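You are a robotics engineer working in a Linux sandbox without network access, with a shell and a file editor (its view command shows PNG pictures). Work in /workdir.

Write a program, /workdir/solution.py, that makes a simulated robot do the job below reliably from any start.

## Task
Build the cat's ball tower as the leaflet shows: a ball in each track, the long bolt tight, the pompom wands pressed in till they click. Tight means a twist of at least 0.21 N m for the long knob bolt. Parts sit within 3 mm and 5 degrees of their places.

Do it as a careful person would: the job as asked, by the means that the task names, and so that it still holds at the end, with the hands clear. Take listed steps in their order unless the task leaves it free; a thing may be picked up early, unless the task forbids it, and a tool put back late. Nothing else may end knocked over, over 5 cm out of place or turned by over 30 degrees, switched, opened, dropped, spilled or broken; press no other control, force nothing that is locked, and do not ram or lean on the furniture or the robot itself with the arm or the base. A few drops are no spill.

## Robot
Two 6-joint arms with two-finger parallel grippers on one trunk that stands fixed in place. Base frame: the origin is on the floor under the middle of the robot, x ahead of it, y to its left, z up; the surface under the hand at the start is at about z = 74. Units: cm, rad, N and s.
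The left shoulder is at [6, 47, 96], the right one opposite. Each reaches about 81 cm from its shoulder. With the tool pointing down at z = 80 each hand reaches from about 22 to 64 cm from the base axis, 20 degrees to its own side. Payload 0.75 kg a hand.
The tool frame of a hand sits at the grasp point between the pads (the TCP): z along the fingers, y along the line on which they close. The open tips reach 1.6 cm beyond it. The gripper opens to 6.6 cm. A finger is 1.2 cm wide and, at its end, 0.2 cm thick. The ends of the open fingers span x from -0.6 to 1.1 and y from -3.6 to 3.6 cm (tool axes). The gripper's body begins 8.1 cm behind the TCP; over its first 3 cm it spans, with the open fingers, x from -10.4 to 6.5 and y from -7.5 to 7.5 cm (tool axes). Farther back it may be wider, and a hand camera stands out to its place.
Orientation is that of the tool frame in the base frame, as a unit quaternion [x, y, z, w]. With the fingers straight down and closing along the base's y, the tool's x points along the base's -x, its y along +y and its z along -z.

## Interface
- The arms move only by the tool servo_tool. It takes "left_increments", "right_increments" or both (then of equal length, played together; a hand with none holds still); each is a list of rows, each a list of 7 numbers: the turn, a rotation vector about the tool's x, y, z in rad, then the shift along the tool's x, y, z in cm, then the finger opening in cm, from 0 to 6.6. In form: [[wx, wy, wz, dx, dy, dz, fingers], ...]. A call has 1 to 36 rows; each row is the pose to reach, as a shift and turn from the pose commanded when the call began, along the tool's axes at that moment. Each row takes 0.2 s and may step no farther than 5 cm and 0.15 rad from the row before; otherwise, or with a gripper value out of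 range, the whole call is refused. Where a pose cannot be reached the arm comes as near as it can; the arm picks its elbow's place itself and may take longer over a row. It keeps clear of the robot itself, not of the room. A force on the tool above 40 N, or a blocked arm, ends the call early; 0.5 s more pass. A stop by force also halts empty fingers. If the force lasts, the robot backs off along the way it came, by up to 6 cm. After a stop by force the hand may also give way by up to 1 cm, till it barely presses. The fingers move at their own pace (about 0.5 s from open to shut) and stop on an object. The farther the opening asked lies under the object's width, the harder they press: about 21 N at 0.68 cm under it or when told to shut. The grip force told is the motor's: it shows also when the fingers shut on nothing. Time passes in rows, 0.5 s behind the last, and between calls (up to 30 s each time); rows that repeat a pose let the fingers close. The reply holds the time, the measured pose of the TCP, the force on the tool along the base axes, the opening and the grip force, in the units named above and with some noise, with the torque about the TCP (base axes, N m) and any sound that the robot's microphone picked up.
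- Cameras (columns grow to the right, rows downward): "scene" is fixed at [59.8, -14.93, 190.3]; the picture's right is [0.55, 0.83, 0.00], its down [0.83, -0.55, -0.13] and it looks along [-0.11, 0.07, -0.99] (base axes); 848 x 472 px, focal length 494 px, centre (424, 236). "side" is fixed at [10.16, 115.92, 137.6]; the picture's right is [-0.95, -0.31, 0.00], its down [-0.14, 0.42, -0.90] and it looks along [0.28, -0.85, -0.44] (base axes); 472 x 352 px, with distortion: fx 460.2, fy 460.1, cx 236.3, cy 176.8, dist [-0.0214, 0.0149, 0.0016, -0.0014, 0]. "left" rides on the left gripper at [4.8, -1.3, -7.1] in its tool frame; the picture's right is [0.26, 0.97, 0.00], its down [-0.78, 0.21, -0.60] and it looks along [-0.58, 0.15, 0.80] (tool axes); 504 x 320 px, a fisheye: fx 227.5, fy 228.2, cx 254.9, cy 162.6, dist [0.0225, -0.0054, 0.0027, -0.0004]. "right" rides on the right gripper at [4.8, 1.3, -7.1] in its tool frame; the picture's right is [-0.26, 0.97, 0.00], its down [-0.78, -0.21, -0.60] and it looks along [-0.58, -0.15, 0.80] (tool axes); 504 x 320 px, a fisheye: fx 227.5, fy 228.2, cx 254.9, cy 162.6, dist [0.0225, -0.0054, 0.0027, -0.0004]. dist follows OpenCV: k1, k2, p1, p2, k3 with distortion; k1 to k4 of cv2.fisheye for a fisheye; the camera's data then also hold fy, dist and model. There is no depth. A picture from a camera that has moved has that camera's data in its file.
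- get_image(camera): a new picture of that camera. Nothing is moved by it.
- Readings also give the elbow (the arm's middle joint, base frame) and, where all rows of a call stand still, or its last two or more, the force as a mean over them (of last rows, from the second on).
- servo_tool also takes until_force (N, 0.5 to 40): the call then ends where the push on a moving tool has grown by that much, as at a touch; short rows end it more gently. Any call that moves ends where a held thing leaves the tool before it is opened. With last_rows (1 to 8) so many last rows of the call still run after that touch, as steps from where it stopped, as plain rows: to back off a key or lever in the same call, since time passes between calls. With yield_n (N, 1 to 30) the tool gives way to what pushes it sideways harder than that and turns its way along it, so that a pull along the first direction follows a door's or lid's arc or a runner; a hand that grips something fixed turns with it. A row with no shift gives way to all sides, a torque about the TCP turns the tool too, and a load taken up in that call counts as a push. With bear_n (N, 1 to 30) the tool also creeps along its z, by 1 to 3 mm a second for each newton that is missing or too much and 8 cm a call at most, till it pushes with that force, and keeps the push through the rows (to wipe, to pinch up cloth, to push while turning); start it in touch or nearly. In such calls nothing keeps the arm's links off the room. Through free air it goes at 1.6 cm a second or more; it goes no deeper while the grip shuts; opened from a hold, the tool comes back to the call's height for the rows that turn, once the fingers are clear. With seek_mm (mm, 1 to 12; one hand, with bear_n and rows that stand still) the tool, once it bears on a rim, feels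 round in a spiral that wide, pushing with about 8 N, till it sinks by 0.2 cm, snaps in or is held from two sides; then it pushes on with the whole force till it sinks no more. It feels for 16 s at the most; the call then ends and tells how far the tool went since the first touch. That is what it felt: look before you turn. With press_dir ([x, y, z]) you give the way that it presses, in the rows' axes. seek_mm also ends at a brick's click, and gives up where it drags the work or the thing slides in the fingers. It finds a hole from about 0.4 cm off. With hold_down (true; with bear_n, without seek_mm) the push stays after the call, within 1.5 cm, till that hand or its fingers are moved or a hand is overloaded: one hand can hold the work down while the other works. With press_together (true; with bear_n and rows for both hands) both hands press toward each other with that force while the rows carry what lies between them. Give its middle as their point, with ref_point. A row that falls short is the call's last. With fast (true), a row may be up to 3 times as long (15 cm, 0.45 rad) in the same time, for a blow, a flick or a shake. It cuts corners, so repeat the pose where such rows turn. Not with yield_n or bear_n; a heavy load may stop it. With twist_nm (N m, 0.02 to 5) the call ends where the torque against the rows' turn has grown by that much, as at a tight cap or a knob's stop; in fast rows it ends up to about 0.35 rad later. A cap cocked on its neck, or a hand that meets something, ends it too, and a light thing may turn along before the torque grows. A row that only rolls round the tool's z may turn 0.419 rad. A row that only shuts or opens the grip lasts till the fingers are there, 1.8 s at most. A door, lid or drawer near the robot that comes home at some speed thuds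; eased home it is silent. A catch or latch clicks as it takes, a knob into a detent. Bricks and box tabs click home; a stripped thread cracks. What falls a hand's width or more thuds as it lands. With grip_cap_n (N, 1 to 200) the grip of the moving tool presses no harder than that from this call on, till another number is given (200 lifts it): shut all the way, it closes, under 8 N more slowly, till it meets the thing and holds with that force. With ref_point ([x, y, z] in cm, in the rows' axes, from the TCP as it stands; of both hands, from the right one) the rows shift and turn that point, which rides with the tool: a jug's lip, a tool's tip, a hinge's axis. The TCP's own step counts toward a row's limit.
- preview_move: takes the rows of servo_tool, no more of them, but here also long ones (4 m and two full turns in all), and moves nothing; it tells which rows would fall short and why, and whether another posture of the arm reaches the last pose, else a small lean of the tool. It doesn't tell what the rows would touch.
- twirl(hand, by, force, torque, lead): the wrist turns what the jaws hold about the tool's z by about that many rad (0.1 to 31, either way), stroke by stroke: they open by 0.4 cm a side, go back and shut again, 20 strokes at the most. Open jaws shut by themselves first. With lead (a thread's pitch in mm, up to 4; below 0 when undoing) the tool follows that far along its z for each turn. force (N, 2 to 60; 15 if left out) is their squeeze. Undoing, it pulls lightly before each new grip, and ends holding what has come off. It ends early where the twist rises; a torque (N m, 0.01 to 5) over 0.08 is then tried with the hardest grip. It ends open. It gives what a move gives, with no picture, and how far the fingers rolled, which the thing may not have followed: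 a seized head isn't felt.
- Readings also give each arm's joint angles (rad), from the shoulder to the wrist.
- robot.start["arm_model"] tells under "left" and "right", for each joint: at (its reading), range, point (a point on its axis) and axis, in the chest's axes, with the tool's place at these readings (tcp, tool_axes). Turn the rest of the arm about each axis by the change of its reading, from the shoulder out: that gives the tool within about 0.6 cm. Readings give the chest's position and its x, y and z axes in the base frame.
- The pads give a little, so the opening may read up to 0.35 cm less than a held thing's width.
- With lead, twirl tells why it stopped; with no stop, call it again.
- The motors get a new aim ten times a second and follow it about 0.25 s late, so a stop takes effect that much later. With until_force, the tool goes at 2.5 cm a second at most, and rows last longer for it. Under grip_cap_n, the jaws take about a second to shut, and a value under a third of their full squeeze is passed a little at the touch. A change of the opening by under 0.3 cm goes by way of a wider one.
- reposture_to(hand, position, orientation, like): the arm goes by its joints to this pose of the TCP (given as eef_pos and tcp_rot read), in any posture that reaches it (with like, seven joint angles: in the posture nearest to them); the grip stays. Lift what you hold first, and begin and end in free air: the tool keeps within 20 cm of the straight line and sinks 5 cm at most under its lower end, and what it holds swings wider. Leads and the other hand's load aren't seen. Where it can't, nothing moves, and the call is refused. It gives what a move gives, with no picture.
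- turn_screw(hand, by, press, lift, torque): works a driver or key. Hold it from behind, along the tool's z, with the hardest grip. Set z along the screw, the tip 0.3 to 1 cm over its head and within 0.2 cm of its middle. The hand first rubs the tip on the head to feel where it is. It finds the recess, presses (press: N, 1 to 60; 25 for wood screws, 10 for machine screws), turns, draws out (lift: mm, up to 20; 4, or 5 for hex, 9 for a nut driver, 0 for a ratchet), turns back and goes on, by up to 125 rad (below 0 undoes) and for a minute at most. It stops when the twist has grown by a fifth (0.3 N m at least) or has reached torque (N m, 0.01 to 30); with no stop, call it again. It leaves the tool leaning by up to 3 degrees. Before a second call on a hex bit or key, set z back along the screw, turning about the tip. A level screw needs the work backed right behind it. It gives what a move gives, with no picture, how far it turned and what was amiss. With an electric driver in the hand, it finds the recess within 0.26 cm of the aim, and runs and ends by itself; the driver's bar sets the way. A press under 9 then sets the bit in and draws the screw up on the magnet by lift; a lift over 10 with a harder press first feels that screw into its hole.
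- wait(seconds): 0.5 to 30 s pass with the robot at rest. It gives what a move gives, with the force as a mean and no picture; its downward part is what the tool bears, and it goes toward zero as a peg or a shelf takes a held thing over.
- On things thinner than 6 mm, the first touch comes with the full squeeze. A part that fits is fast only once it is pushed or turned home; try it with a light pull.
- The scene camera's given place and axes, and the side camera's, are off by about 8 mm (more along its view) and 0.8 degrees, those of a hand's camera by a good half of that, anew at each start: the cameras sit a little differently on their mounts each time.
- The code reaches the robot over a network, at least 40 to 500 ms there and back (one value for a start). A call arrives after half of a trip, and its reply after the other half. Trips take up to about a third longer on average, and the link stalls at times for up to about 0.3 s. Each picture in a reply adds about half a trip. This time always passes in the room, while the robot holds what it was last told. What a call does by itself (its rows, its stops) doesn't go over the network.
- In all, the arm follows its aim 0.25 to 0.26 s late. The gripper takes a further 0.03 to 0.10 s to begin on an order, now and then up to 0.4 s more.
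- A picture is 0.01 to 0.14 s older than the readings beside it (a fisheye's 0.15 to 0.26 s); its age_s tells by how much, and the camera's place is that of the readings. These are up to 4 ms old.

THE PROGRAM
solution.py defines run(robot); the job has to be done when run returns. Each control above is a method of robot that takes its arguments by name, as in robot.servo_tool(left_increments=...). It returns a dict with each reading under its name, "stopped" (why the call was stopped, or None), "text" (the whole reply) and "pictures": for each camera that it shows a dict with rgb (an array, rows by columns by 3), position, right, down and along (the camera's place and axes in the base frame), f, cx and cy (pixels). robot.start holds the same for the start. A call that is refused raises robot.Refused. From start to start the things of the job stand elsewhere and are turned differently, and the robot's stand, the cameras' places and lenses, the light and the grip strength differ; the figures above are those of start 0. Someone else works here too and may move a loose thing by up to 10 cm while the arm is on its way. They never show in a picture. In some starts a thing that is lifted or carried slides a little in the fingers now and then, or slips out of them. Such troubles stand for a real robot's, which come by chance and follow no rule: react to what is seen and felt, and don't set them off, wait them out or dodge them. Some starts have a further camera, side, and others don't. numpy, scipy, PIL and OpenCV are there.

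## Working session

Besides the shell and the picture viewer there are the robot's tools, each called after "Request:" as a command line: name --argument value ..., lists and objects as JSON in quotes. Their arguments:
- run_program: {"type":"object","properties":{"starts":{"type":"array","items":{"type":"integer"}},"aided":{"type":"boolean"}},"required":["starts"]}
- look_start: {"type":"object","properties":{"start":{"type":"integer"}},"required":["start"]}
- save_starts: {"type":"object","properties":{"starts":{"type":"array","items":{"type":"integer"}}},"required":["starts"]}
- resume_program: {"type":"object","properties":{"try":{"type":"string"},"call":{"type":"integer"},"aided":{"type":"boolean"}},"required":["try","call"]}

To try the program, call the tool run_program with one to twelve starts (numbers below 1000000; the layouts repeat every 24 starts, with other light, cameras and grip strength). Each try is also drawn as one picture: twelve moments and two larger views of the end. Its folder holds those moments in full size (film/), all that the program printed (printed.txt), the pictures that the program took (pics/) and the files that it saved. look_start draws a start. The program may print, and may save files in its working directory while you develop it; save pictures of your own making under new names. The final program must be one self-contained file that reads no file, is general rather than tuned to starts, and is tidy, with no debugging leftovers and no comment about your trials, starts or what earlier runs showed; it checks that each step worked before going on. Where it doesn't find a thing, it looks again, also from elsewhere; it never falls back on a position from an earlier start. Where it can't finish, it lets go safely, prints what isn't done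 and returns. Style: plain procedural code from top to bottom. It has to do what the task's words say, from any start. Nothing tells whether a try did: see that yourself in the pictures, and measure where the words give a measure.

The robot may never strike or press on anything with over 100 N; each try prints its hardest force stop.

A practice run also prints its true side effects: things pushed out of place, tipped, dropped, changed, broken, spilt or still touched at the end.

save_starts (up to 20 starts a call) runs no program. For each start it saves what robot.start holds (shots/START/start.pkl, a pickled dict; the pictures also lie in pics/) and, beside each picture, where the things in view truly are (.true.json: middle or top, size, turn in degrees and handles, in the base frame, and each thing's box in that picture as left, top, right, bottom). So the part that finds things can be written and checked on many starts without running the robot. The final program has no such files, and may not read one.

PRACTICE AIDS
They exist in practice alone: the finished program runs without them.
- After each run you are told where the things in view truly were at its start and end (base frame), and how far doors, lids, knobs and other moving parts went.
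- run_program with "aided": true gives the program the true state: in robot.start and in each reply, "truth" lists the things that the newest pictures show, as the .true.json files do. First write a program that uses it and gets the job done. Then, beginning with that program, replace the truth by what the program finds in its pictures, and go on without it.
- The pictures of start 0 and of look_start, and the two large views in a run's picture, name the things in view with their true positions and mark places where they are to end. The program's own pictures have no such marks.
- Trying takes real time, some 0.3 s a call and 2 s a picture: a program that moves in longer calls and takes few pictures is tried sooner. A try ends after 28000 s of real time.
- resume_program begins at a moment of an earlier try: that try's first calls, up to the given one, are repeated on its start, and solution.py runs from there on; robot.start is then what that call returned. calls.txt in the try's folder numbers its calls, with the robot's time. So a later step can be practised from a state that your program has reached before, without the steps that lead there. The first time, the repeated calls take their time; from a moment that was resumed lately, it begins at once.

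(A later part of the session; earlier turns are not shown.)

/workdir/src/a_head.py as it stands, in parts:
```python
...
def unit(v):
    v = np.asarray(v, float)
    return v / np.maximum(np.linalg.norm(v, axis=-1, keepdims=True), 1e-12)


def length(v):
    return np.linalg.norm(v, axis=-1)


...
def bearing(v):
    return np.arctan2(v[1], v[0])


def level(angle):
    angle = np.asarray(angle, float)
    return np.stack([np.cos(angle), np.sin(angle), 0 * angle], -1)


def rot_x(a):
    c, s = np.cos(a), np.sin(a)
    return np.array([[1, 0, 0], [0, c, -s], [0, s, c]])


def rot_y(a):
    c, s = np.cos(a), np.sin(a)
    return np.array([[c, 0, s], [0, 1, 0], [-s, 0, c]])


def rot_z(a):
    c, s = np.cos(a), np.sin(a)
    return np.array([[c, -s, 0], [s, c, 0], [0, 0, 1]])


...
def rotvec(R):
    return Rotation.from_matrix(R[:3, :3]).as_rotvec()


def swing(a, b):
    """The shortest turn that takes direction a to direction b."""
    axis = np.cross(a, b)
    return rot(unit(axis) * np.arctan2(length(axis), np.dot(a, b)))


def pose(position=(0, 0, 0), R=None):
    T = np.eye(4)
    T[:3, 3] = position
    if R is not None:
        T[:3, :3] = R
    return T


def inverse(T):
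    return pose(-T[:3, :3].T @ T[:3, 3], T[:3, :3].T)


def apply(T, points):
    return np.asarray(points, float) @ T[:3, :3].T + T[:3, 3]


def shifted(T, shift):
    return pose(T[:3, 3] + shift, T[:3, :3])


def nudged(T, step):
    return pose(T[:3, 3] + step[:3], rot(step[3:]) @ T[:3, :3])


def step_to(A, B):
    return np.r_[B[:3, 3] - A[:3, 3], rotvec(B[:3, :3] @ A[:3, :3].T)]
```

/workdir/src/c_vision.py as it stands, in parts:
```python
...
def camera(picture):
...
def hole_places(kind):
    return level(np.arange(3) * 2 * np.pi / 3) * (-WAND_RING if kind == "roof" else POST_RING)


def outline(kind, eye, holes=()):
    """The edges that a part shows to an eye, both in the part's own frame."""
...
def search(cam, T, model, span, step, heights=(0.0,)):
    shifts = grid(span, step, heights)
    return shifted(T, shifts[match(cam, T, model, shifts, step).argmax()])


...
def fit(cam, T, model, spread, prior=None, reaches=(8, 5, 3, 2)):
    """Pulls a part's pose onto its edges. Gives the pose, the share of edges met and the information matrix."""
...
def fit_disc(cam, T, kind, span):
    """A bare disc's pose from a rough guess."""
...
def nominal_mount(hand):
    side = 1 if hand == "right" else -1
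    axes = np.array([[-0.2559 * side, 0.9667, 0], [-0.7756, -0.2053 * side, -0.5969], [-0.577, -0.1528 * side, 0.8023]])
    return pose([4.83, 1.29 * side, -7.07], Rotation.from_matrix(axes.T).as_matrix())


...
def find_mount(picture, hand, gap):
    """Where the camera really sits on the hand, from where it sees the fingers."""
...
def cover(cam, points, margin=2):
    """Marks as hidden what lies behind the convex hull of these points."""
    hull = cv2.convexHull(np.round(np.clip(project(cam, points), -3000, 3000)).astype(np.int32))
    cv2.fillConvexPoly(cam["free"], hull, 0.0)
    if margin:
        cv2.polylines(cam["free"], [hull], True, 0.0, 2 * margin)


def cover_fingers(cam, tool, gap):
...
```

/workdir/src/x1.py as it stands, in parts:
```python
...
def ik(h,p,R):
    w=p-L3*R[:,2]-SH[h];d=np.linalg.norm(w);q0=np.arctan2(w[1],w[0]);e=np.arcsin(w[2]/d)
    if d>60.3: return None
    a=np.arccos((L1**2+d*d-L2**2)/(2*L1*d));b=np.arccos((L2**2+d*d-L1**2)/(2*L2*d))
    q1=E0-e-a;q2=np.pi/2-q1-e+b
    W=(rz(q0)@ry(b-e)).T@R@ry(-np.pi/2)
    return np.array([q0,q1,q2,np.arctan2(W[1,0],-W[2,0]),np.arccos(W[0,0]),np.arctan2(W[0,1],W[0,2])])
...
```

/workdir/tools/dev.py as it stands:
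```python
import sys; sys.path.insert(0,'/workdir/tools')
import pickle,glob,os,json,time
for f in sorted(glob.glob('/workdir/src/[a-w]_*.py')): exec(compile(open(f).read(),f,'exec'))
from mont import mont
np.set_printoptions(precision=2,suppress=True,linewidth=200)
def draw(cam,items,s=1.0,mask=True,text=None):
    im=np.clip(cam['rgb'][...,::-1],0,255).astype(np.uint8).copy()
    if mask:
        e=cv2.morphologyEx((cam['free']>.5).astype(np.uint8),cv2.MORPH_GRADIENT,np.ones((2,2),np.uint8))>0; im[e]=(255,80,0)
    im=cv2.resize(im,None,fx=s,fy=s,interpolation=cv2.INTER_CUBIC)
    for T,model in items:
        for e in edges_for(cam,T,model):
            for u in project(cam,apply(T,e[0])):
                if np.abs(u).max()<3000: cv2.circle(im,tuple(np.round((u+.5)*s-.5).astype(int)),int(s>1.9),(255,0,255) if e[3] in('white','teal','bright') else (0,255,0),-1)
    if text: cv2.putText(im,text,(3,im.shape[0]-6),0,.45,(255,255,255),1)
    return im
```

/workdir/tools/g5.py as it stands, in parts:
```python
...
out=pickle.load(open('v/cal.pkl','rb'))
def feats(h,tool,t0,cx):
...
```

```bash
cd /workdir; cat >> tools/g5.py <<'E'
for k in[(0,'right'),(6,'right'),(10,'right')]:
    print(k);h=k[1]
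    for tool,true,T,T0,I,q,c,kind in out[k][:9]:
        J,tau,Tl=feats(h,tool,0,0);a=x1.ik(h,tool[:3,3],tool[:3,:3]);d=step_to(tool,true);R=rot_z(a[0]).T
        print(a,tau[3:5],R@d[:3],R@d[3:]/DEG)
E
python3 tools/g5.py | tail -30
```

```text
(0, 'right')
[ 0.8   0.69  0.95 -0.06  1.4   0.54] [0.05 0.08] [-0.53  0.1  -0.15] [-0.53  0.32 -0.1 ]
[ 0.59  0.66  1.13  0.15  1.23 -0.75] [-0.11  0.1 ] [-0.13 -0.2   0.12] [0.17 1.65 0.35]
[ 0.91  0.76  0.9  -0.21  1.36  1.14] [0.16 0.08] [-0.4  -0.13 -0.1 ] [-0.36  0.79  0.22]
[ 0.72  0.73  1.04  0.    1.27 -0.02] [-0.    0.08] [-0.58 -0.27 -0.07] [0.33 0.05 0.64]
[ 0.86  0.68  1.13 -0.17  1.19  0.78] [0.12 0.11] [-0.35 -0.13 -0.16] [-0.37  0.83 -0.16]
[ 0.94  0.79  0.84 -0.25  1.42  1.24] [0.19 0.07] [-0.54 -0.19 -0.13] [-0.17  0.59  0.57]
[ 0.56  0.75  1.01  0.2   1.28 -0.98] [-0.15  0.08] [-0.1  -0.27  0.07] [0.3  1.78 0.4 ]
[ 0.6   0.66  1.12  0.14  1.23 -0.7 ] [-0.1  0.1] [-0.09 -0.23  0.06] [0.33 1.79 0.34]
[ 0.64  0.91  0.51  0.04  1.68 -0.78] [-0.03  0.03] [-0.14 -0.24  0.1 ] [0.08 1.7  1.  ]
(6, 'right')
[0.54 0.62 1.15 0.04 1.42 0.63] [-0.03 -0.03] [-0.31  0.32  0.06] [ 0.41 -0.2   2.25]
[0.52 0.68 0.93 0.06 1.65 0.47] [-0.05 -0.09] [-0.51  0.23  0.09] [ 0.79 -0.54  2.92]
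[ 0.75  0.47  1.47 -0.24  1.13  1.23] [0.16 0.04] [-0.14  0.21 -0.06] [0.14 0.76 2.29]
[ 0.52  0.67  1.02 -0.06  1.54 -0.6 ] [ 0.05 -0.07] [-0.14  0.15  0.1 ] [0.43 1.02 2.51]
[0.48 0.97 0.56 0.11 1.85 0.45] [-0.09 -0.18] [-0.39  0.08  0.14] [ 1.45 -0.21  2.67]
[ 0.78  0.48  1.43 -0.27  1.18  1.35] [0.19 0.02] [-0.26  0.15 -0.03] [0.44 0.65 2.63]
[ 0.56  0.82  0.75 -0.13  1.74 -0.66] [ 0.1  -0.13] [-0.3   0.19  0.1 ] [0.58 0.85 2.56]
[ 0.33  0.43  1.55  0.22  1.06 -1.06] [-0.14  0.07] [ 0.01 -0.03  0.13] [0.22 0.3  2.9 ]
[ 0.37  0.35  1.62  0.16  1.04 -0.76] [-0.1  0.1] [-0.1   0.12  0.11] [-0.16  0.37  2.42]
(10, 'right')
[0.49 0.42 1.53 0.03 1.26 0.63] [-0.02 -0.05] [-0.26  0.14  0.17] [ 1.63 -0.86  0.07]
[0.47 0.42 1.38 0.06 1.46 0.46] [-0.05 -0.1 ] [-0.22  0.27  0.19] [ 1.71 -0.89 -0.04]
[ 0.73  0.28  1.78 -0.26  1.04  1.3 ] [0.16 0.03] [-0.36 -0.02 -0.04] [ 1.32 -0.5  -0.19]
[ 0.47  0.42  1.44 -0.07  1.37 -0.58] [ 0.05 -0.07] [-0.16  0.07  0.12] [ 2.42  0.22 -0.13]
[0.42 0.62 1.2  0.1  1.56 0.4 ] [-0.08 -0.18] [-0.12  0.11  0.28] [ 2.2  -0.68 -0.15]
[ 0.77  0.29  1.75 -0.29  1.08  1.43] [0.18 0.01] [-0.35 -0.01 -0.06] [ 1.42 -0.46 -0.55]
[ 0.52  0.52  1.27 -0.13  1.51 -0.62] [ 0.1  -0.14] [-0.2   0.02  0.13] [ 2.62  0.31 -0.01]
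[ 0.24  0.24  1.84  0.24  0.97 -1.12] [-0.14  0.06] [ 0.1  -0.15  0.27] [2.41 0.59 0.05]
[ 0.29  0.15  1.9   0.17  0.96 -0.81] [-0.1  0.1] [-0.09  0.05  0.29] [ 2.02  0.23 -0.56]
```

```bash
cd /workdir; cat > src/b_arm.py <<'E'
# ---------------------------------------------------------------- arms

UPPER_ARM, FOREARM, HAND_LENGTH, SHOULDER_ZERO = 30.594, 30.0, 19.98, 1.375
LOWEST = np.array([-2.2, -1.1, 0.36, -2.5, 0.22, -2.97])
HIGHEST = np.array([2.2, 1.17, 2.7, 2.5, 2.12, 2.97])
ARMS = {hand: {} for hand in HANDS}


class Trouble(Exception):
    """A step did not work out."""


def other(hand):
    return "left" if hand == "right" else "right"


def tool_pose(hand, q):
    waist = rot_z(q[0])
    forearm = waist @ rot_y(q[1] + q[2] - np.pi / 2)
    R = forearm @ rot_x(q[3]) @ rot_y(q[4]) @ rot_x(q[5]) @ rot_y(np.pi / 2)
    upper = waist @ rot_y(q[1] - SHOULDER_ZERO)
    return pose(ARMS[hand]["shoulder"] + UPPER_ARM * upper[:, 0] + FOREARM * forearm[:, 0] + HAND_LENGTH * R[:, 2], R)


def joints(hand, T):
    """Joint angles for one pose or many; beyond its reach the arm is stretched."""
    wrist = T[..., :3, 3] - HAND_LENGTH * T[..., :3, 2] - ARMS[hand]["shoulder"]
    waist = np.arctan2(wrist[..., 1], wrist[..., 0])
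    rise = np.arcsin(wrist[..., 2] / length(wrist))
    d = np.clip(length(wrist), 5, 60.45)
    above = np.arccos((UPPER_ARM ** 2 + d * d - FOREARM ** 2) / (2 * UPPER_ARM * d))
    dip = np.arccos((FOREARM ** 2 + d * d - UPPER_ARM ** 2) / (2 * FOREARM * d)) - rise
    out = level(waist)
    x = out * np.cos(dip)[..., None] - UP * np.sin(dip)[..., None]
    z = out * np.sin(dip)[..., None] + UP * np.cos(dip)[..., None]
    W = np.stack([x, level(waist + np.pi / 2), z], -2) @ T[..., :3, :3]
    shoulder = SHOULDER_ZERO - rise - above
    return np.stack([waist, shoulder, np.pi / 2 - shoulder + dip, np.arctan2(W[..., 1, 2], -W[..., 2, 2]),
                     np.arccos(np.clip(W[..., 0, 2], -1, 1)), np.arctan2(W[..., 0, 1], -W[..., 0, 0])], -1)


def slack(hand, T):
    """The least angle by which the joints stay inside their working range; below zero out of reach."""
    q = joints(hand, T)
    return np.minimum(q - LOWEST, HIGHEST - q).min(-1)


def jacobian_at(hand, q):
    T = tool_pose(hand, q)
    return np.array([step_to(T, tool_pose(hand, q + d)) for d in np.eye(6) * 1e-4]).T / 1e-4


def friction(hand, q):
    """By how much each joint's command has to lead it: the middle and the half width of the band in which it sticks."""
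    out = max(length((apply(tool_pose(hand, q), [0, 0, -14]) - ARMS[hand]["shoulder"])[:2]) - 31, -8)
    return (np.array([0, -0.65 * out, 1, 0, -2, 0]) / 1000, np.array([3.5, 15 + 0.32 * out, 6, 3, 4, 3]) / 1000)


def take_readings(reply):
    for hand, arm in ARMS.items():
        arm["tool"] = pose(reply[hand + "_eef_pos"], Rotation.from_quat(reply[hand + "_tcp_rot"]).as_matrix())
        arm["gap"] = reply[hand + "_finger_gap"]
        arm["force"] = np.array(reply[hand + "_contact_force"])
    return reply


def set_up_arms(robot):
    take_readings(robot.start)
    for hand, arm in ARMS.items():
        shoulder = np.add(robot.start["arm_model"][hand]["point"][1], robot.start["chest position"])
        arm.update(shoulder=shoulder, command=arm["tool"], opening=6.6, drift=np.zeros(6), trust=0.5, load=None)
        arm["mount"], arm["mount_quality"] = find_mount(robot.start["pictures"][hand], hand, arm["gap"])


def forget_command(hand):
    """After a call that ends by itself the command lies near the tool; the next free move tells the rest."""
    ARMS[hand].update(command=ARMS[hand]["tool"], trust=0.0)


def row(hand, T):
    step = inverse(ARMS[hand]["command"]) @ T
    return [float(value) for value in (*rotvec(step), *step[:3, 3], ARMS[hand]["opening"])]


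def send(robot, hand, commands, **options):
    """Plays commanded poses, one a row. Gives the last reply, with the texts of all its calls."""
    arm = ARMS[hand]
    rows = [arm["command"]]
    for T in commands:
        start, step = rows[-1], step_to(rows[-1], T)
        count = int(max(length(step[:3]) / 4.9, length(step[3:]) / 0.147)) + 1
        rows += [nudged(start, step * (k + 1) / count) for k in range(count)]
    text = ""
    for first in range(1, len(rows), 36):
        part = rows[first:first + 36]
        reply = take_readings(robot.servo_tool(**{hand + "_increments": [row(hand, T) for T in part]}, **options))
        text += reply["text"]
        arm["command"] = part[-1]
        if reply["stopped"]:
            forget_command(hand)
            break
    return dict(reply, text=text)


def follow(robot, hand, path, push=None, rest=1, free=True, **options):
    """Takes the joints along a path, one entry a row, leading each by its friction and by a wanted push (N)."""
    arm = ARMS[hand]
    start = joints(hand, arm["tool"])
    middle, band = friction(hand, start)
    state = np.clip((joints(hand, arm["command"]) - start - arm["drift"] - middle) / band, -1, 1)
    path = np.array([start] + list(path))
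    commands = []
    for k in range(1, len(path)):
        state = np.clip(state + (path[min(k + 1, len(path) - 1)] - path[k - 1]) / 0.001, -1, 1)
        middle, band = friction(hand, path[k])
        q = path[k] + middle + band * state + arm["drift"]
        if push is not None:
            q = q + SOFTNESS * (jacobian_at(hand, path[k])[:3].T @ push[k - 1]) / 100
        commands.append(tool_pose(hand, np.clip(q, LOWEST - 0.05, HIGHEST + 0.045)))
    reply = send(robot, hand, commands + commands[-1:] * rest, **options)
    if free and not reply["stopped"]:
        miss = np.clip(path[-1] - joints(hand, arm["tool"]), -0.04, 0.04)
        arm["drift"] = np.clip(arm["drift"] + (1 - arm["trust"]) * miss * (np.abs(state) > 0.9), -0.06, 0.06)
        arm["trust"] = 0.5
    return reply


SOFTNESS = np.array([4.0, 4.0, 5.0, 10.0, 8.0, 10.0]) / 1000


def paced(hand, path, speed):
    """Picks rows from a finely divided joint path so that the tool starts and stops gently."""
    poses = [tool_pose(hand, q) for q in path]
    steps = np.array([step_to(a, b) for a, b in zip(poses, poses[1:])])
    cost = np.max([length(steps[:, :3]), length(steps[:, 3:]) * 32, np.abs(np.diff(path, axis=0)).max(1) * 26], 0)
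    along = np.r_[0, np.cumsum(cost + 1e-6)]
    count = 1
    while True:
        k = np.arange(count)
        strides = np.minimum(speed * np.minimum(0.3 + 0.5 * k, 0.15 + 0.35 * k[::-1]), speed)
        if strides.sum() >= along[-1]:
            break
        count += 1
    marks = np.cumsum(strides) * along[-1] / strides.sum()
    return np.array([np.interp(marks, along, joint) for joint in np.transpose(path)]).T


def line(A, B, count):
    step = step_to(A, B)
    return np.array([nudged(A, step * share) for share in np.linspace(0, 1, count)])


def glide(robot, hand, goal, speed=2.5, **options):
    """A straight move; speed in cm a row."""
    return follow(robot, hand, paced(hand, joints(hand, line(ARMS[hand]["tool"], goal, 16)), speed), **options)


def settle(robot, hand, goal, point=(0, 0, 0), within=0.1, speed=1.5):
    """A straight move, repeated until a point that rides with the tool is where the goal puts it."""
    for _ in range(4):
        reply = glide(robot, hand, goal, speed)
        miss = apply(goal, point) - apply(ARMS[hand]["tool"], point)
        note("settle", hand, miss)  # dev
        if reply["stopped"] or length(miss * [1, 1, 0.5]) < within:
            break
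    return reply


def fingers(robot, hand, opening, **options):
    ARMS[hand]["opening"] = float(np.clip(opening, 0, 6.6))
    return send(robot, hand, [ARMS[hand]["command"]] * 2, **options)


def aim(heading, lean=0.0):
    """The tool pointing down with its camera facing the heading, the fingers swung that way by lean."""
    return rot_z(heading) @ rot_y(-lean) @ np.diag([-1.0, 1.0, -1.0])


E
cat >> src/c_vision.py <<'E'
def look(robot, hand):
    arm = ARMS[hand]
    cam = camera(robot.get_image(camera=hand)["pictures"][hand])
    arm["tool"] = pose(arm["tool"][:3, 3], (cam["T"] @ inverse(nominal_mount(hand)))[:3, :3])
    cam["T"] = arm["tool"] @ arm["mount"]
    cover_fingers(cam, arm["tool"], arm["gap"])
    keep_look(cam, hand)  # dev
    return cam


E
cat > src/y_dev.py <<'E'
import pickle, time, traceback, sys
np.set_printoptions(precision=2, suppress=True, linewidth=220)
DEV = {"n": 0, "t": 0.0, "calls": 0}


def note(*a):
    with open("log.txt", "a") as f:
        print("[%d %.0fs]" % (DEV["calls"], DEV["t"]), *[round(float(x), 2) if isinstance(x, (float, np.floating)) else x for x in a], file=f)


def keep_look(cam, hand):
    DEV["n"] += 1
    cam["n"] = DEV["n"]
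    d = {k: v for k, v in cam.items() if k not in ("rgb", "free", "cues")}
    d.update(hand=hand, png=cv2.imencode(".png", DEV["raw"][..., ::-1])[1], call=DEV["calls"])
    if hand in ARMS:
        d.update(tool=ARMS[hand]["tool"], gap=ARMS[hand]["gap"])
    with open("looks.pkl", "ab") as f:
        pickle.dump(d, f)
    note("look", DEV["n"], hand)


def keep_fit(cam, kind, T, quality, prior=None):
    with open("fits.pkl", "ab") as f:
        pickle.dump((cam.get("n"), kind, T, quality, prior), f)
    note("  fit", kind, "q", quality, T[:3, 3], "axis", T[:3, 2], "" if prior is None else step_to(prior, T) * [1, 1, 1, 57, 57, 57])


def keep_state(tag, *extra):
    with open("states.pkl", "ab") as f:
        pickle.dump((DEV["calls"], DEV["t"], tag, ARMS, {k: v for k, v in globals().get("WORLD", {}).items() if k != "view"}, extra), f)
    note("STATE", tag)


class Spy:
    def __init__(self, robot):
        self.r = robot
        self.start = robot.start
        self.Refused = robot.Refused
        self.truth = robot.start.get("truth")

    def __getattr__(self, name):
        def call(**k):
            r = getattr(self.r, name)(**k)
            DEV["calls"] += 1
            DEV["t"] = r.get("time_s", DEV["t"])
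            if r.get("truth"):
                self.truth = DEV["truth"] = r["truth"]
            if name == "get_image":
                DEV["raw"] = np.asarray(r["pictures"][k["camera"]]["rgb"])
            plain = ("eef_pos", "tcp_rot", "contact_force", "wrist_torque", "finger_gap", "grasp_force", "joint angles", "elbow", "mean force", "z of")
            extra = {a: b for a, b in r.items() if b is not None and not a.endswith(plain) and not a.startswith(("chest", "stopped in", "stops so")) and a not in ("text", "truth", "pictures", "time_s", "taken")}
            if extra:
                note("  !!", name, extra)
            return r
        return call


def true_things(name):
    return [t for t in DEV["truth"] if name in t["name"]]


E
cat > src/x2.py <<'E'
PINCH=np.array([.25,0,1.1])
def at(p,R): return pose(np.array(p)-R@PINCH,R)
def hop(robot,h,goal):
    a,b=joints(h,ARMS[h]['tool']),joints(h,goal)
    return follow(robot,h,paced(h,np.linspace(a,b,30),4))
def az(h,p): return bearing(np.array(p)-ARMS[h]['shoulder'])
def tpose(n):
    t=true_things(n)[0];return pose([*t['centre'][:2],t['foot_top_z'][1]],rot_z((t['yaw']+90)*DEG))
post=lambda e:outline('post',e)
def pick_post(robot,h,p,lean):
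    R=aim(az(h,p),lean);ARMS[h]['opening']=3.6;P=pose(p)
    hop(robot,h,at(p+12*UP,R));glide(robot,h,at(p+5*UP,R))
    cam=look(robot,h);T=search(cam,P,post,1.5,.2);T,q,I=fit(cam,T,post,[2,2,.3,.03,.03,.01]);keep_fit(cam,'post',T,q,P);P=T
    settle(robot,h,at(apply(P,[0,0,.6]),R))
    cam=look(robot,h);T,q,I=fit(cam,P,post,[.5,.5,.3,.03,.03,.01]);keep_fit(cam,'post',T,q,P);P=T
    settle(robot,h,at(apply(P,[0,0,.6]),R))
    G=inverse(ARMS[h]['tool'])@P
    r=fingers(robot,h,0);note('gap',ARMS[h]['gap'],r[h+'_grasp_force'])
    look(robot,h)
    glide(robot,h,shifted(ARMS[h]['tool'],9*UP))
    return G
def posts(robot,mode,lean):
    h='right';B=tpose('base')
    PP=sorted([np.array(t['centre']) for t in true_things('post') if t['tilt']==0],key=lambda p:length(p-ARMS[h]['shoulder']))
    for i,p in enumerate(PP[:3]):
        G=pick_post(robot,h,p,lean)
        hole=apply(B,hole_places('base')[i]);R=aim(az(h,hole),lean)
        hop(robot,h,at(hole+10*UP,R))
        for k,z in enumerate((2.5,.6,.4)):
            cam=look(robot,h);tool=ARMS[h]['tool']
            T,q,I=fit(cam,tool@G,post,[.3,.3,.3,.05,.05,.01]);keep_fit(cam,'post',T,q,tool@G);G=inverse(tool)@T;note('G',G[:3,3],G[:3,2])
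            cover(cam,apply(T,np.vstack([.8*level(np.arange(8)*np.pi/4)+zz*UP for zz in(-1.9,2.4)]+[[0,0,-2.6]])))
            if k==0 and i==0: B2,q,I=fit_disc(cam,B,'base',2)
            else: B2,q,I=fit(cam,B,lambda e:outline('base',e,range(i,3)),[1,1,1,.03,.03,.05])
            keep_fit(cam,'base',B2,q,B);B=B2
            hole=apply(B,hole_places('base')[i]);tip=apply(G,[0,0,-2.4])
            R=tool[:3,:3] if k==2 else swing(T[:3,2],B[:3,2])@tool[:3,:3]
            note('tip-hole',apply(tool,tip)-hole)
            goal=pose(hole+z*B[:3,2]-R@tip,R);settle(robot,h,goal,tip,.07)
        def rep(s): note(s,apply(inverse(B),apply(ARMS[h]['tool'],tip))-hole_places('base')[i],ARMS[h]['force'])
        rep('above')
        for z in(-.4,-.9):
            goal=pose(hole+z*B[:3,2]-R@tip,R);glide(robot,h,goal,.5,free=False);rep('down')
        look(robot,h)
        if mode=='seek':
            q=joints(h,ARMS[h]['tool']);J=jacobian_at(h,q)[:3];d=unit(J@(SOFTNESS*(J.T@-UP))) if i else -UP;note('dir',d)
            send(robot,h,[ARMS[h]['command']]*5,bear_n=10,seek_mm=4,press_dir=(ARMS[h]['command'][:3,:3].T@d).tolist());rep('seek');forget_command(h)
        else:
            q=joints(h,shifted(ARMS[h]['tool'],-.2*UP))
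            for F in(6,12,18,0):
                follow(robot,h,[q,q],push=[-F*UP]*2,free=False);rep('push %d'%F)
        look(robot,h)
        fingers(robot,h,2.6);rep('open');look(robot,h)
        glide(robot,h,shifted(ARMS[h]['tool'],9*UP));look(robot,h)
        note([(t['centre'],t['tilt']) for t in true_things('post')+true_things('base') if length((t['centre']-B[:3,3])[:2])<10])
def disc(robot,h,kind,lean,depth):
    D=tpose(kind);c=D[:3,3];a=az(h,c)
    hop(robot,h,at(c+12*UP-3*level(a),aim(a)))
    cam=look(robot,h);D,q,I=fit_disc(cam,D,kind,3);keep_fit(cam,kind,D,q)
    r=SHAPES[kind][0][0]-.2;sg=1 if h=='left' else -1
    p=D[:3,3]+swing(UP,D[:3,2])@level(a+sg*np.pi/2)*r-depth*UP;R=swing(UP,D[:3,2])@aim(a,lean);ARMS[h]['opening']=2.6
    hop(robot,h,at(p+12*UP,R));settle(robot,h,at(p+3*UP,R));look(robot,h);settle(robot,h,at(p,R));look(robot,h)
    r=fingers(robot,h,0);note('gap',ARMS[h]['gap'],r[h+'_grasp_force']);G=inverse(ARMS[h]['tool'])@D
    for z in(3,10,10,4):
        glide(robot,h,at(p+z*UP,R),1.5);robot.wait(seconds=2);cam=look(robot,h)
        T,q,I=fit(cam,ARMS[h]['tool']@G,lambda e:outline(kind,e,range(3)),[1,1,1,.2,.2,.1],reaches=(14,8,5,3,2));keep_fit(cam,kind,T,q,ARMS[h]['tool']@G)
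        note(true_things(kind),ARMS[h]['drift']*1000,ARMS[h]['gap'])
    robot.get_image(camera='side')
    glide(robot,h,at(p,R),1,free=False);fingers(robot,h,2.6);glide(robot,h,at(p+14*UP,R))
def near(robot):
    c=np.array([42,0,98.])
    for h,s in(('left',1),('right',-1)):
        ARMS[h]['opening']=1.6;hop(robot,h,at(c+[0,s*10,0],aim(-s*75*DEG,55*DEG)))
    for d in(6,3,1.5,1,.7):
        for h,s in(('left',1),('right',-1)):
            settle(robot,h,at(c+[0,s*d,0],aim(-s*75*DEG,55*DEG)))
        note('d',d);look(robot,'right')
    robot.get_image(camera='side');robot.get_image(camera='scene')
    for h,s in(('left',1),('right',-1)): glide(robot,h,at(c+[0,s*12,0],aim(-s*75*DEG,55*DEG)))
    hop(robot,'left',at([42,8,90],aim(0)));look(robot,'right')
    hop(robot,'left',at([42,12,90],aim(-np.pi/2)));look(robot,'right')
def run(robot):
    robot=Spy(robot);DEV['truth']=robot.truth;set_up_arms(robot)
    key=tuple(true_things('base')[0]['centre'][:2])
    try:
        if key==(47.5,-26.): posts(robot,'seek',20*DEG)
        if key==(52.5,-26.): posts(robot,'push',20*DEG)
        if key==(52.5,-6.): disc(robot,'left','wide',0,.9);disc(robot,'left','wide',30*DEG,.8);disc(robot,'right','narrow',0,.9)
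        if key==(52.5,-1.): near(robot)
    except Exception: note(traceback.format_exc())
E
cat > tools/build.sh <<'E'
cd /workdir; cat src/[a-w]_*.py src/y_dev.py $1 > solution.py; python3 -c "import solution"
E
sh tools/build.sh src/x2.py
```

```text
(no output)
```

Request:
run_program --starts '[10,18,0,1]' --aided true

```text
start 10: the program ran to its end; ended at 171 s after 108 calls; force stops 0; side effects: none; picture: runs/005_start10/film.png
truly, at the start (base frame, cm): ball tower base middle [47.5, -26.0, 75.4], turned -90.0 degrees; wide ball track middle [51.5, 7.8, 75.9], turned -90.0 degrees; narrow ball track middle [51.9, -61.5, 75.9], turned -90.0 degrees; tower roof middle [35.5, -48.9, 76.7], turned -90.0 degrees; tower post middle [27.6, 11.8, 76.4], turned 80.0 degrees; tower post middle [32.3, 22.8, 76.4], turned -96.0 degrees; tower post middle [32.5, -21.9, 76.4], turned 162.0 degrees; tower post middle [33.9, 5.1, 77.3], turned 120.0 degrees; tower post middle [29.2, -14.9, 76.4], turned 138.0 degrees; tower post middle [28.3, 25.7, 76.4], turned -109.0 degrees; tower post middle [36.1, 22.9, 76.4], turned 40.0 degrees; tower post middle [36.1, -6.1, 77.3], turned -48.0 degrees; tower post middle [26.5, 3.9, 76.4], turned -153.0 degrees; cat ball middle [56.6, -6.0, 76.7], turned -134.0 degrees; cat ball middle [51.0, -7.7, 76.9], turned 90.0 degrees; cat ball middle [43.5, -7.7, 76.9], turned 90.0 degrees
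truly, at the end (base frame, cm): ball tower base middle [47.5, -26.0, 75.4], turned -90.0 degrees; wide ball track middle [51.5, 7.8, 75.9], turned -90.0 degrees; narrow ball track middle [51.9, -61.5, 75.9], turned -90.0 degrees; tower roof middle [35.5, -48.9, 76.7], turned -90.0 degrees; tower post middle [27.6, 11.8, 76.4], turned 80.0 degrees; tower post middle [32.3, 22.8, 76.4], turned -96.0 degrees; tower post middle [49.9, -26.0, 78.3], turned 147.0 degrees; tower post middle [33.9, 5.1, 77.3], turned 120.0 degrees; tower post middle [46.3, -24.0, 78.3], turned 113.0 degrees; tower post middle [28.3, 25.7, 76.4], turned -109.0 degrees; tower post middle [36.1, 22.9, 76.4], turned 40.0 degrees; tower post middle [46.3, -28.1, 78.3], turned -79.0 degrees; tower post middle [26.5, 3.9, 76.4], turned -153.0 degrees; cat ball middle [56.6, -6.0, 76.7], turned -134.0 degrees; cat ball middle [51.0, -7.7, 76.9], turned 90.0 degrees; cat ball middle [43.5, -7.7, 76.9], turned 90.0 degrees

start 18: the program ran to its end; ended at 139 s after 117 calls; force stops 0; side effects: none; picture: runs/005_start18/film.png
truly, at the start (base frame, cm): ball tower base middle [52.5, -26.0, 75.4], turned -90.0 degrees; wide ball track middle [56.5, 7.8, 75.9], turned -90.0 degrees; narrow ball track middle [58.0, -61.3, 75.9], turned -90.0 degrees; tower roof middle [36.6, -49.8, 76.7], turned 83.0 degrees; tower post middle [37.3, 2.4, 77.3], turned -76.0 degrees; tower post middle [30.9, -10.9, 76.4], turned 131.0 degrees; tower post middle [30.9, -2.3, 76.4], turned -16.0 degrees; tower post middle [34.3, 24.0, 76.4], turned -26.0 degrees; tower post middle [41.8, 13.7, 77.3], turned 135.0 degrees; tower post middle [42.9, 27.4, 76.4], turned -152.0 degrees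; tower post middle [33.8, -18.3, 76.4], turned 163.0 degrees; tower post middle [30.8, 9.2, 76.4], turned 134.0 degrees; tower post middle [34.7, -14.3, 76.4], turned 31.0 degrees; cat ball middle [67.1, -8.2, 76.7], turned -83.0 degrees; cat ball middle [56.0, -7.7, 76.9], turned 90.0 degrees; cat ball middle [33.6, -23.9, 75.8], turned -81.0 degrees
truly, at the end (base frame, cm): ball tower base middle [52.5, -26.0, 75.4], turned -90.0 degrees; wide ball track middle [56.5, 7.8, 75.9], turned -90.0 degrees; narrow ball track middle [58.0, -61.3, 75.9], turned -90.0 degrees; tower roof middle [36.6, -49.8, 76.7], turned 83.0 degrees; tower post middle [37.3, 2.4, 77.3], turned -76.0 degrees; tower post middle [51.3, -28.1, 78.3], turned 99.0 degrees; tower post middle [30.9, -2.3, 76.4], turned -16.0 degrees; tower post middle [34.3, 24.0, 76.4], turned -26.0 degrees; tower post middle [41.8, 13.7, 77.3], turned 135.0 degrees; tower post middle [42.9, 27.4, 76.4], turned -152.0 degrees; tower post middle [54.9, -26.0, 78.3], turned 140.0 degrees; tower post middle [30.8, 9.2, 76.4], turned 134.0 degrees; tower post middle [51.4, -23.9, 78.3], turned 12.0 degrees; cat ball middle [67.1, -8.2, 76.7], turned -83.0 degrees; cat ball middle [56.0, -7.7, 76.9], turned 90.0 degrees; cat ball middle [33.6, -23.9, 75.8], turned -81.0 degrees

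start 0: the program ran to its end; ended at 113 s after 79 calls; force stops 0; side effects: none; picture: runs/005_start0/film.png
truly, at the start (base frame, cm): ball tower base middle [52.5, -6.0, 75.4], turned -90.0 degrees; wide ball track middle [56.5, 27.8, 75.9], turned -90.0 degrees; narrow ball track middle [58.8, -41.2, 75.9], turned -89.0 degrees; tower roof middle [38.9, -29.2, 76.7], turned -2.0 degrees; tower post middle [42.4, 43.0, 76.4], turned 97.0 degrees; tower post middle [32.3, 15.6, 76.4], turned -65.0 degrees; tower post middle [31.3, 20.0, 76.4], turned -11.0 degrees; tower post middle [38.5, 31.9, 77.3], turned 90.0 degrees; tower post middle [36.1, -10.0, 76.4], turned -161.0 degrees; tower post middle [37.4, 43.6, 76.4], turned -148.0 degrees; tower post middle [30.8, 32.0, 76.4], turned 21.0 degrees; tower post middle [39.0, 15.4, 77.3], turned -95.0 degrees; tower post middle [56.2, 15.5, 77.3], turned 101.0 degrees; cat ball middle [44.1, 9.7, 76.7], turned -35.0 degrees; cat ball middle [33.5, -3.8, 75.8], turned 175.0 degrees; cat ball middle [51.5, 11.4, 76.7], turned -94.0 degrees
truly, at the end (base frame, cm): ball tower base middle [52.5, -6.0, 75.4], turned -90.0 degrees; wide ball track middle [59.0, 27.4, 75.9], turned -78.0 degrees; narrow ball track middle [59.2, -41.4, 75.9], turned -92.0 degrees; tower roof middle [38.9, -29.2, 76.7], turned -2.0 degrees; tower post middle [42.4, 43.0, 76.4], turned 97.0 degrees; tower post middle [32.3, 15.6, 76.4], turned -65.0 degrees; tower post middle [31.3, 20.0, 76.4], turned -11.0 degrees; tower post middle [38.5, 31.9, 77.3], turned 91.0 degrees; tower post middle [36.1, -10.0, 76.4], turned -161.0 degrees; tower post middle [37.4, 43.6, 76.4], turned -148.0 degrees; tower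 post middle [30.8, 32.0, 76.4], turned 21.0 degrees; tower post middle [39.0, 15.4, 77.3], turned -95.0 degrees; tower post middle [56.2, 15.5, 77.3], turned 101.0 degrees; cat ball middle [44.1, 9.7, 76.7], turned -35.0 degrees; cat ball middle [33.5, -3.8, 75.8], turned 175.0 degrees; cat ball middle [51.5, 11.4, 76.7], turned -94.0 degrees

start 1: the program ran to its end; ended at 52 s after 31 calls; force stops 0; side effects: none; picture: runs/005_start1/film.png
truly, at the start (base frame, cm): ball tower base middle [52.5, -1.0, 75.4], turned -90.0 degrees; wide ball track middle [55.8, 31.8, 75.9], turned 0.0 degrees; narrow ball track middle [56.4, -36.5, 75.9], turned -94.0 degrees; tower roof middle [40.8, -22.9, 76.7], turned -94.0 degrees; tower post middle [32.1, 23.6, 76.4], turned -24.0 degrees; tower post middle [52.6, 47.4, 76.4], turned 177.0 degrees; tower post middle [34.6, 16.6, 77.3], turned -135.0 degrees; tower post middle [36.5, 22.8, 77.3], turned 147.0 degrees; tower post middle [33.0, -10.4, 76.4], turned 60.0 degrees; tower post middle [41.5, 19.2, 77.3], turned 13.0 degrees; tower post middle [55.3, 18.9, 77.3], turned -23.0 degrees; tower post middle [30.6, 35.3, 76.4], turned 23.0 degrees; tower post middle [32.4, 8.2, 76.4], turned 89.0 degrees; cat ball middle [63.5, 17.3, 76.9], turned 90.0 degrees; cat ball middle [44.2, 14.6, 76.7], turned -179.0 degrees; cat ball middle [35.0, 3.4, 75.8], turned 158.0 degrees
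truly, at the end (base frame, cm): ball tower base middle [52.5, -1.0, 75.4], turned -90.0 degrees; wide ball track middle [55.8, 31.8, 75.9], turned 0.0 degrees; narrow ball track middle [56.4, -36.5, 75.9], turned -94.0 degrees; tower roof middle [40.8, -22.9, 76.7], turned -94.0 degrees; tower post middle [32.1, 23.6, 76.4], turned -24.0 degrees; tower post middle [52.6, 47.4, 76.4], turned 177.0 degrees; tower post middle [34.6, 16.6, 77.3], turned -135.0 degrees; tower post middle [36.5, 22.8, 77.3], turned 147.0 degrees; tower post middle [33.0, -10.4, 76.4], turned 60.0 degrees; tower post middle [41.5, 19.2, 77.3], turned 13.0 degrees; tower post middle [55.3, 18.9, 77.3], turned -23.0 degrees; tower post middle [30.6, 35.3, 76.4], turned 23.0 degrees; tower post middle [32.4, 8.2, 76.4], turned 89.0 degrees; cat ball middle [63.5, 17.3, 76.9], turned 90.0 degrees; cat ball middle [44.2, 14.6, 76.7], turned -179.0 degrees; cat ball middle [35.0, 3.4, 75.8], turned 158.0 degrees
```

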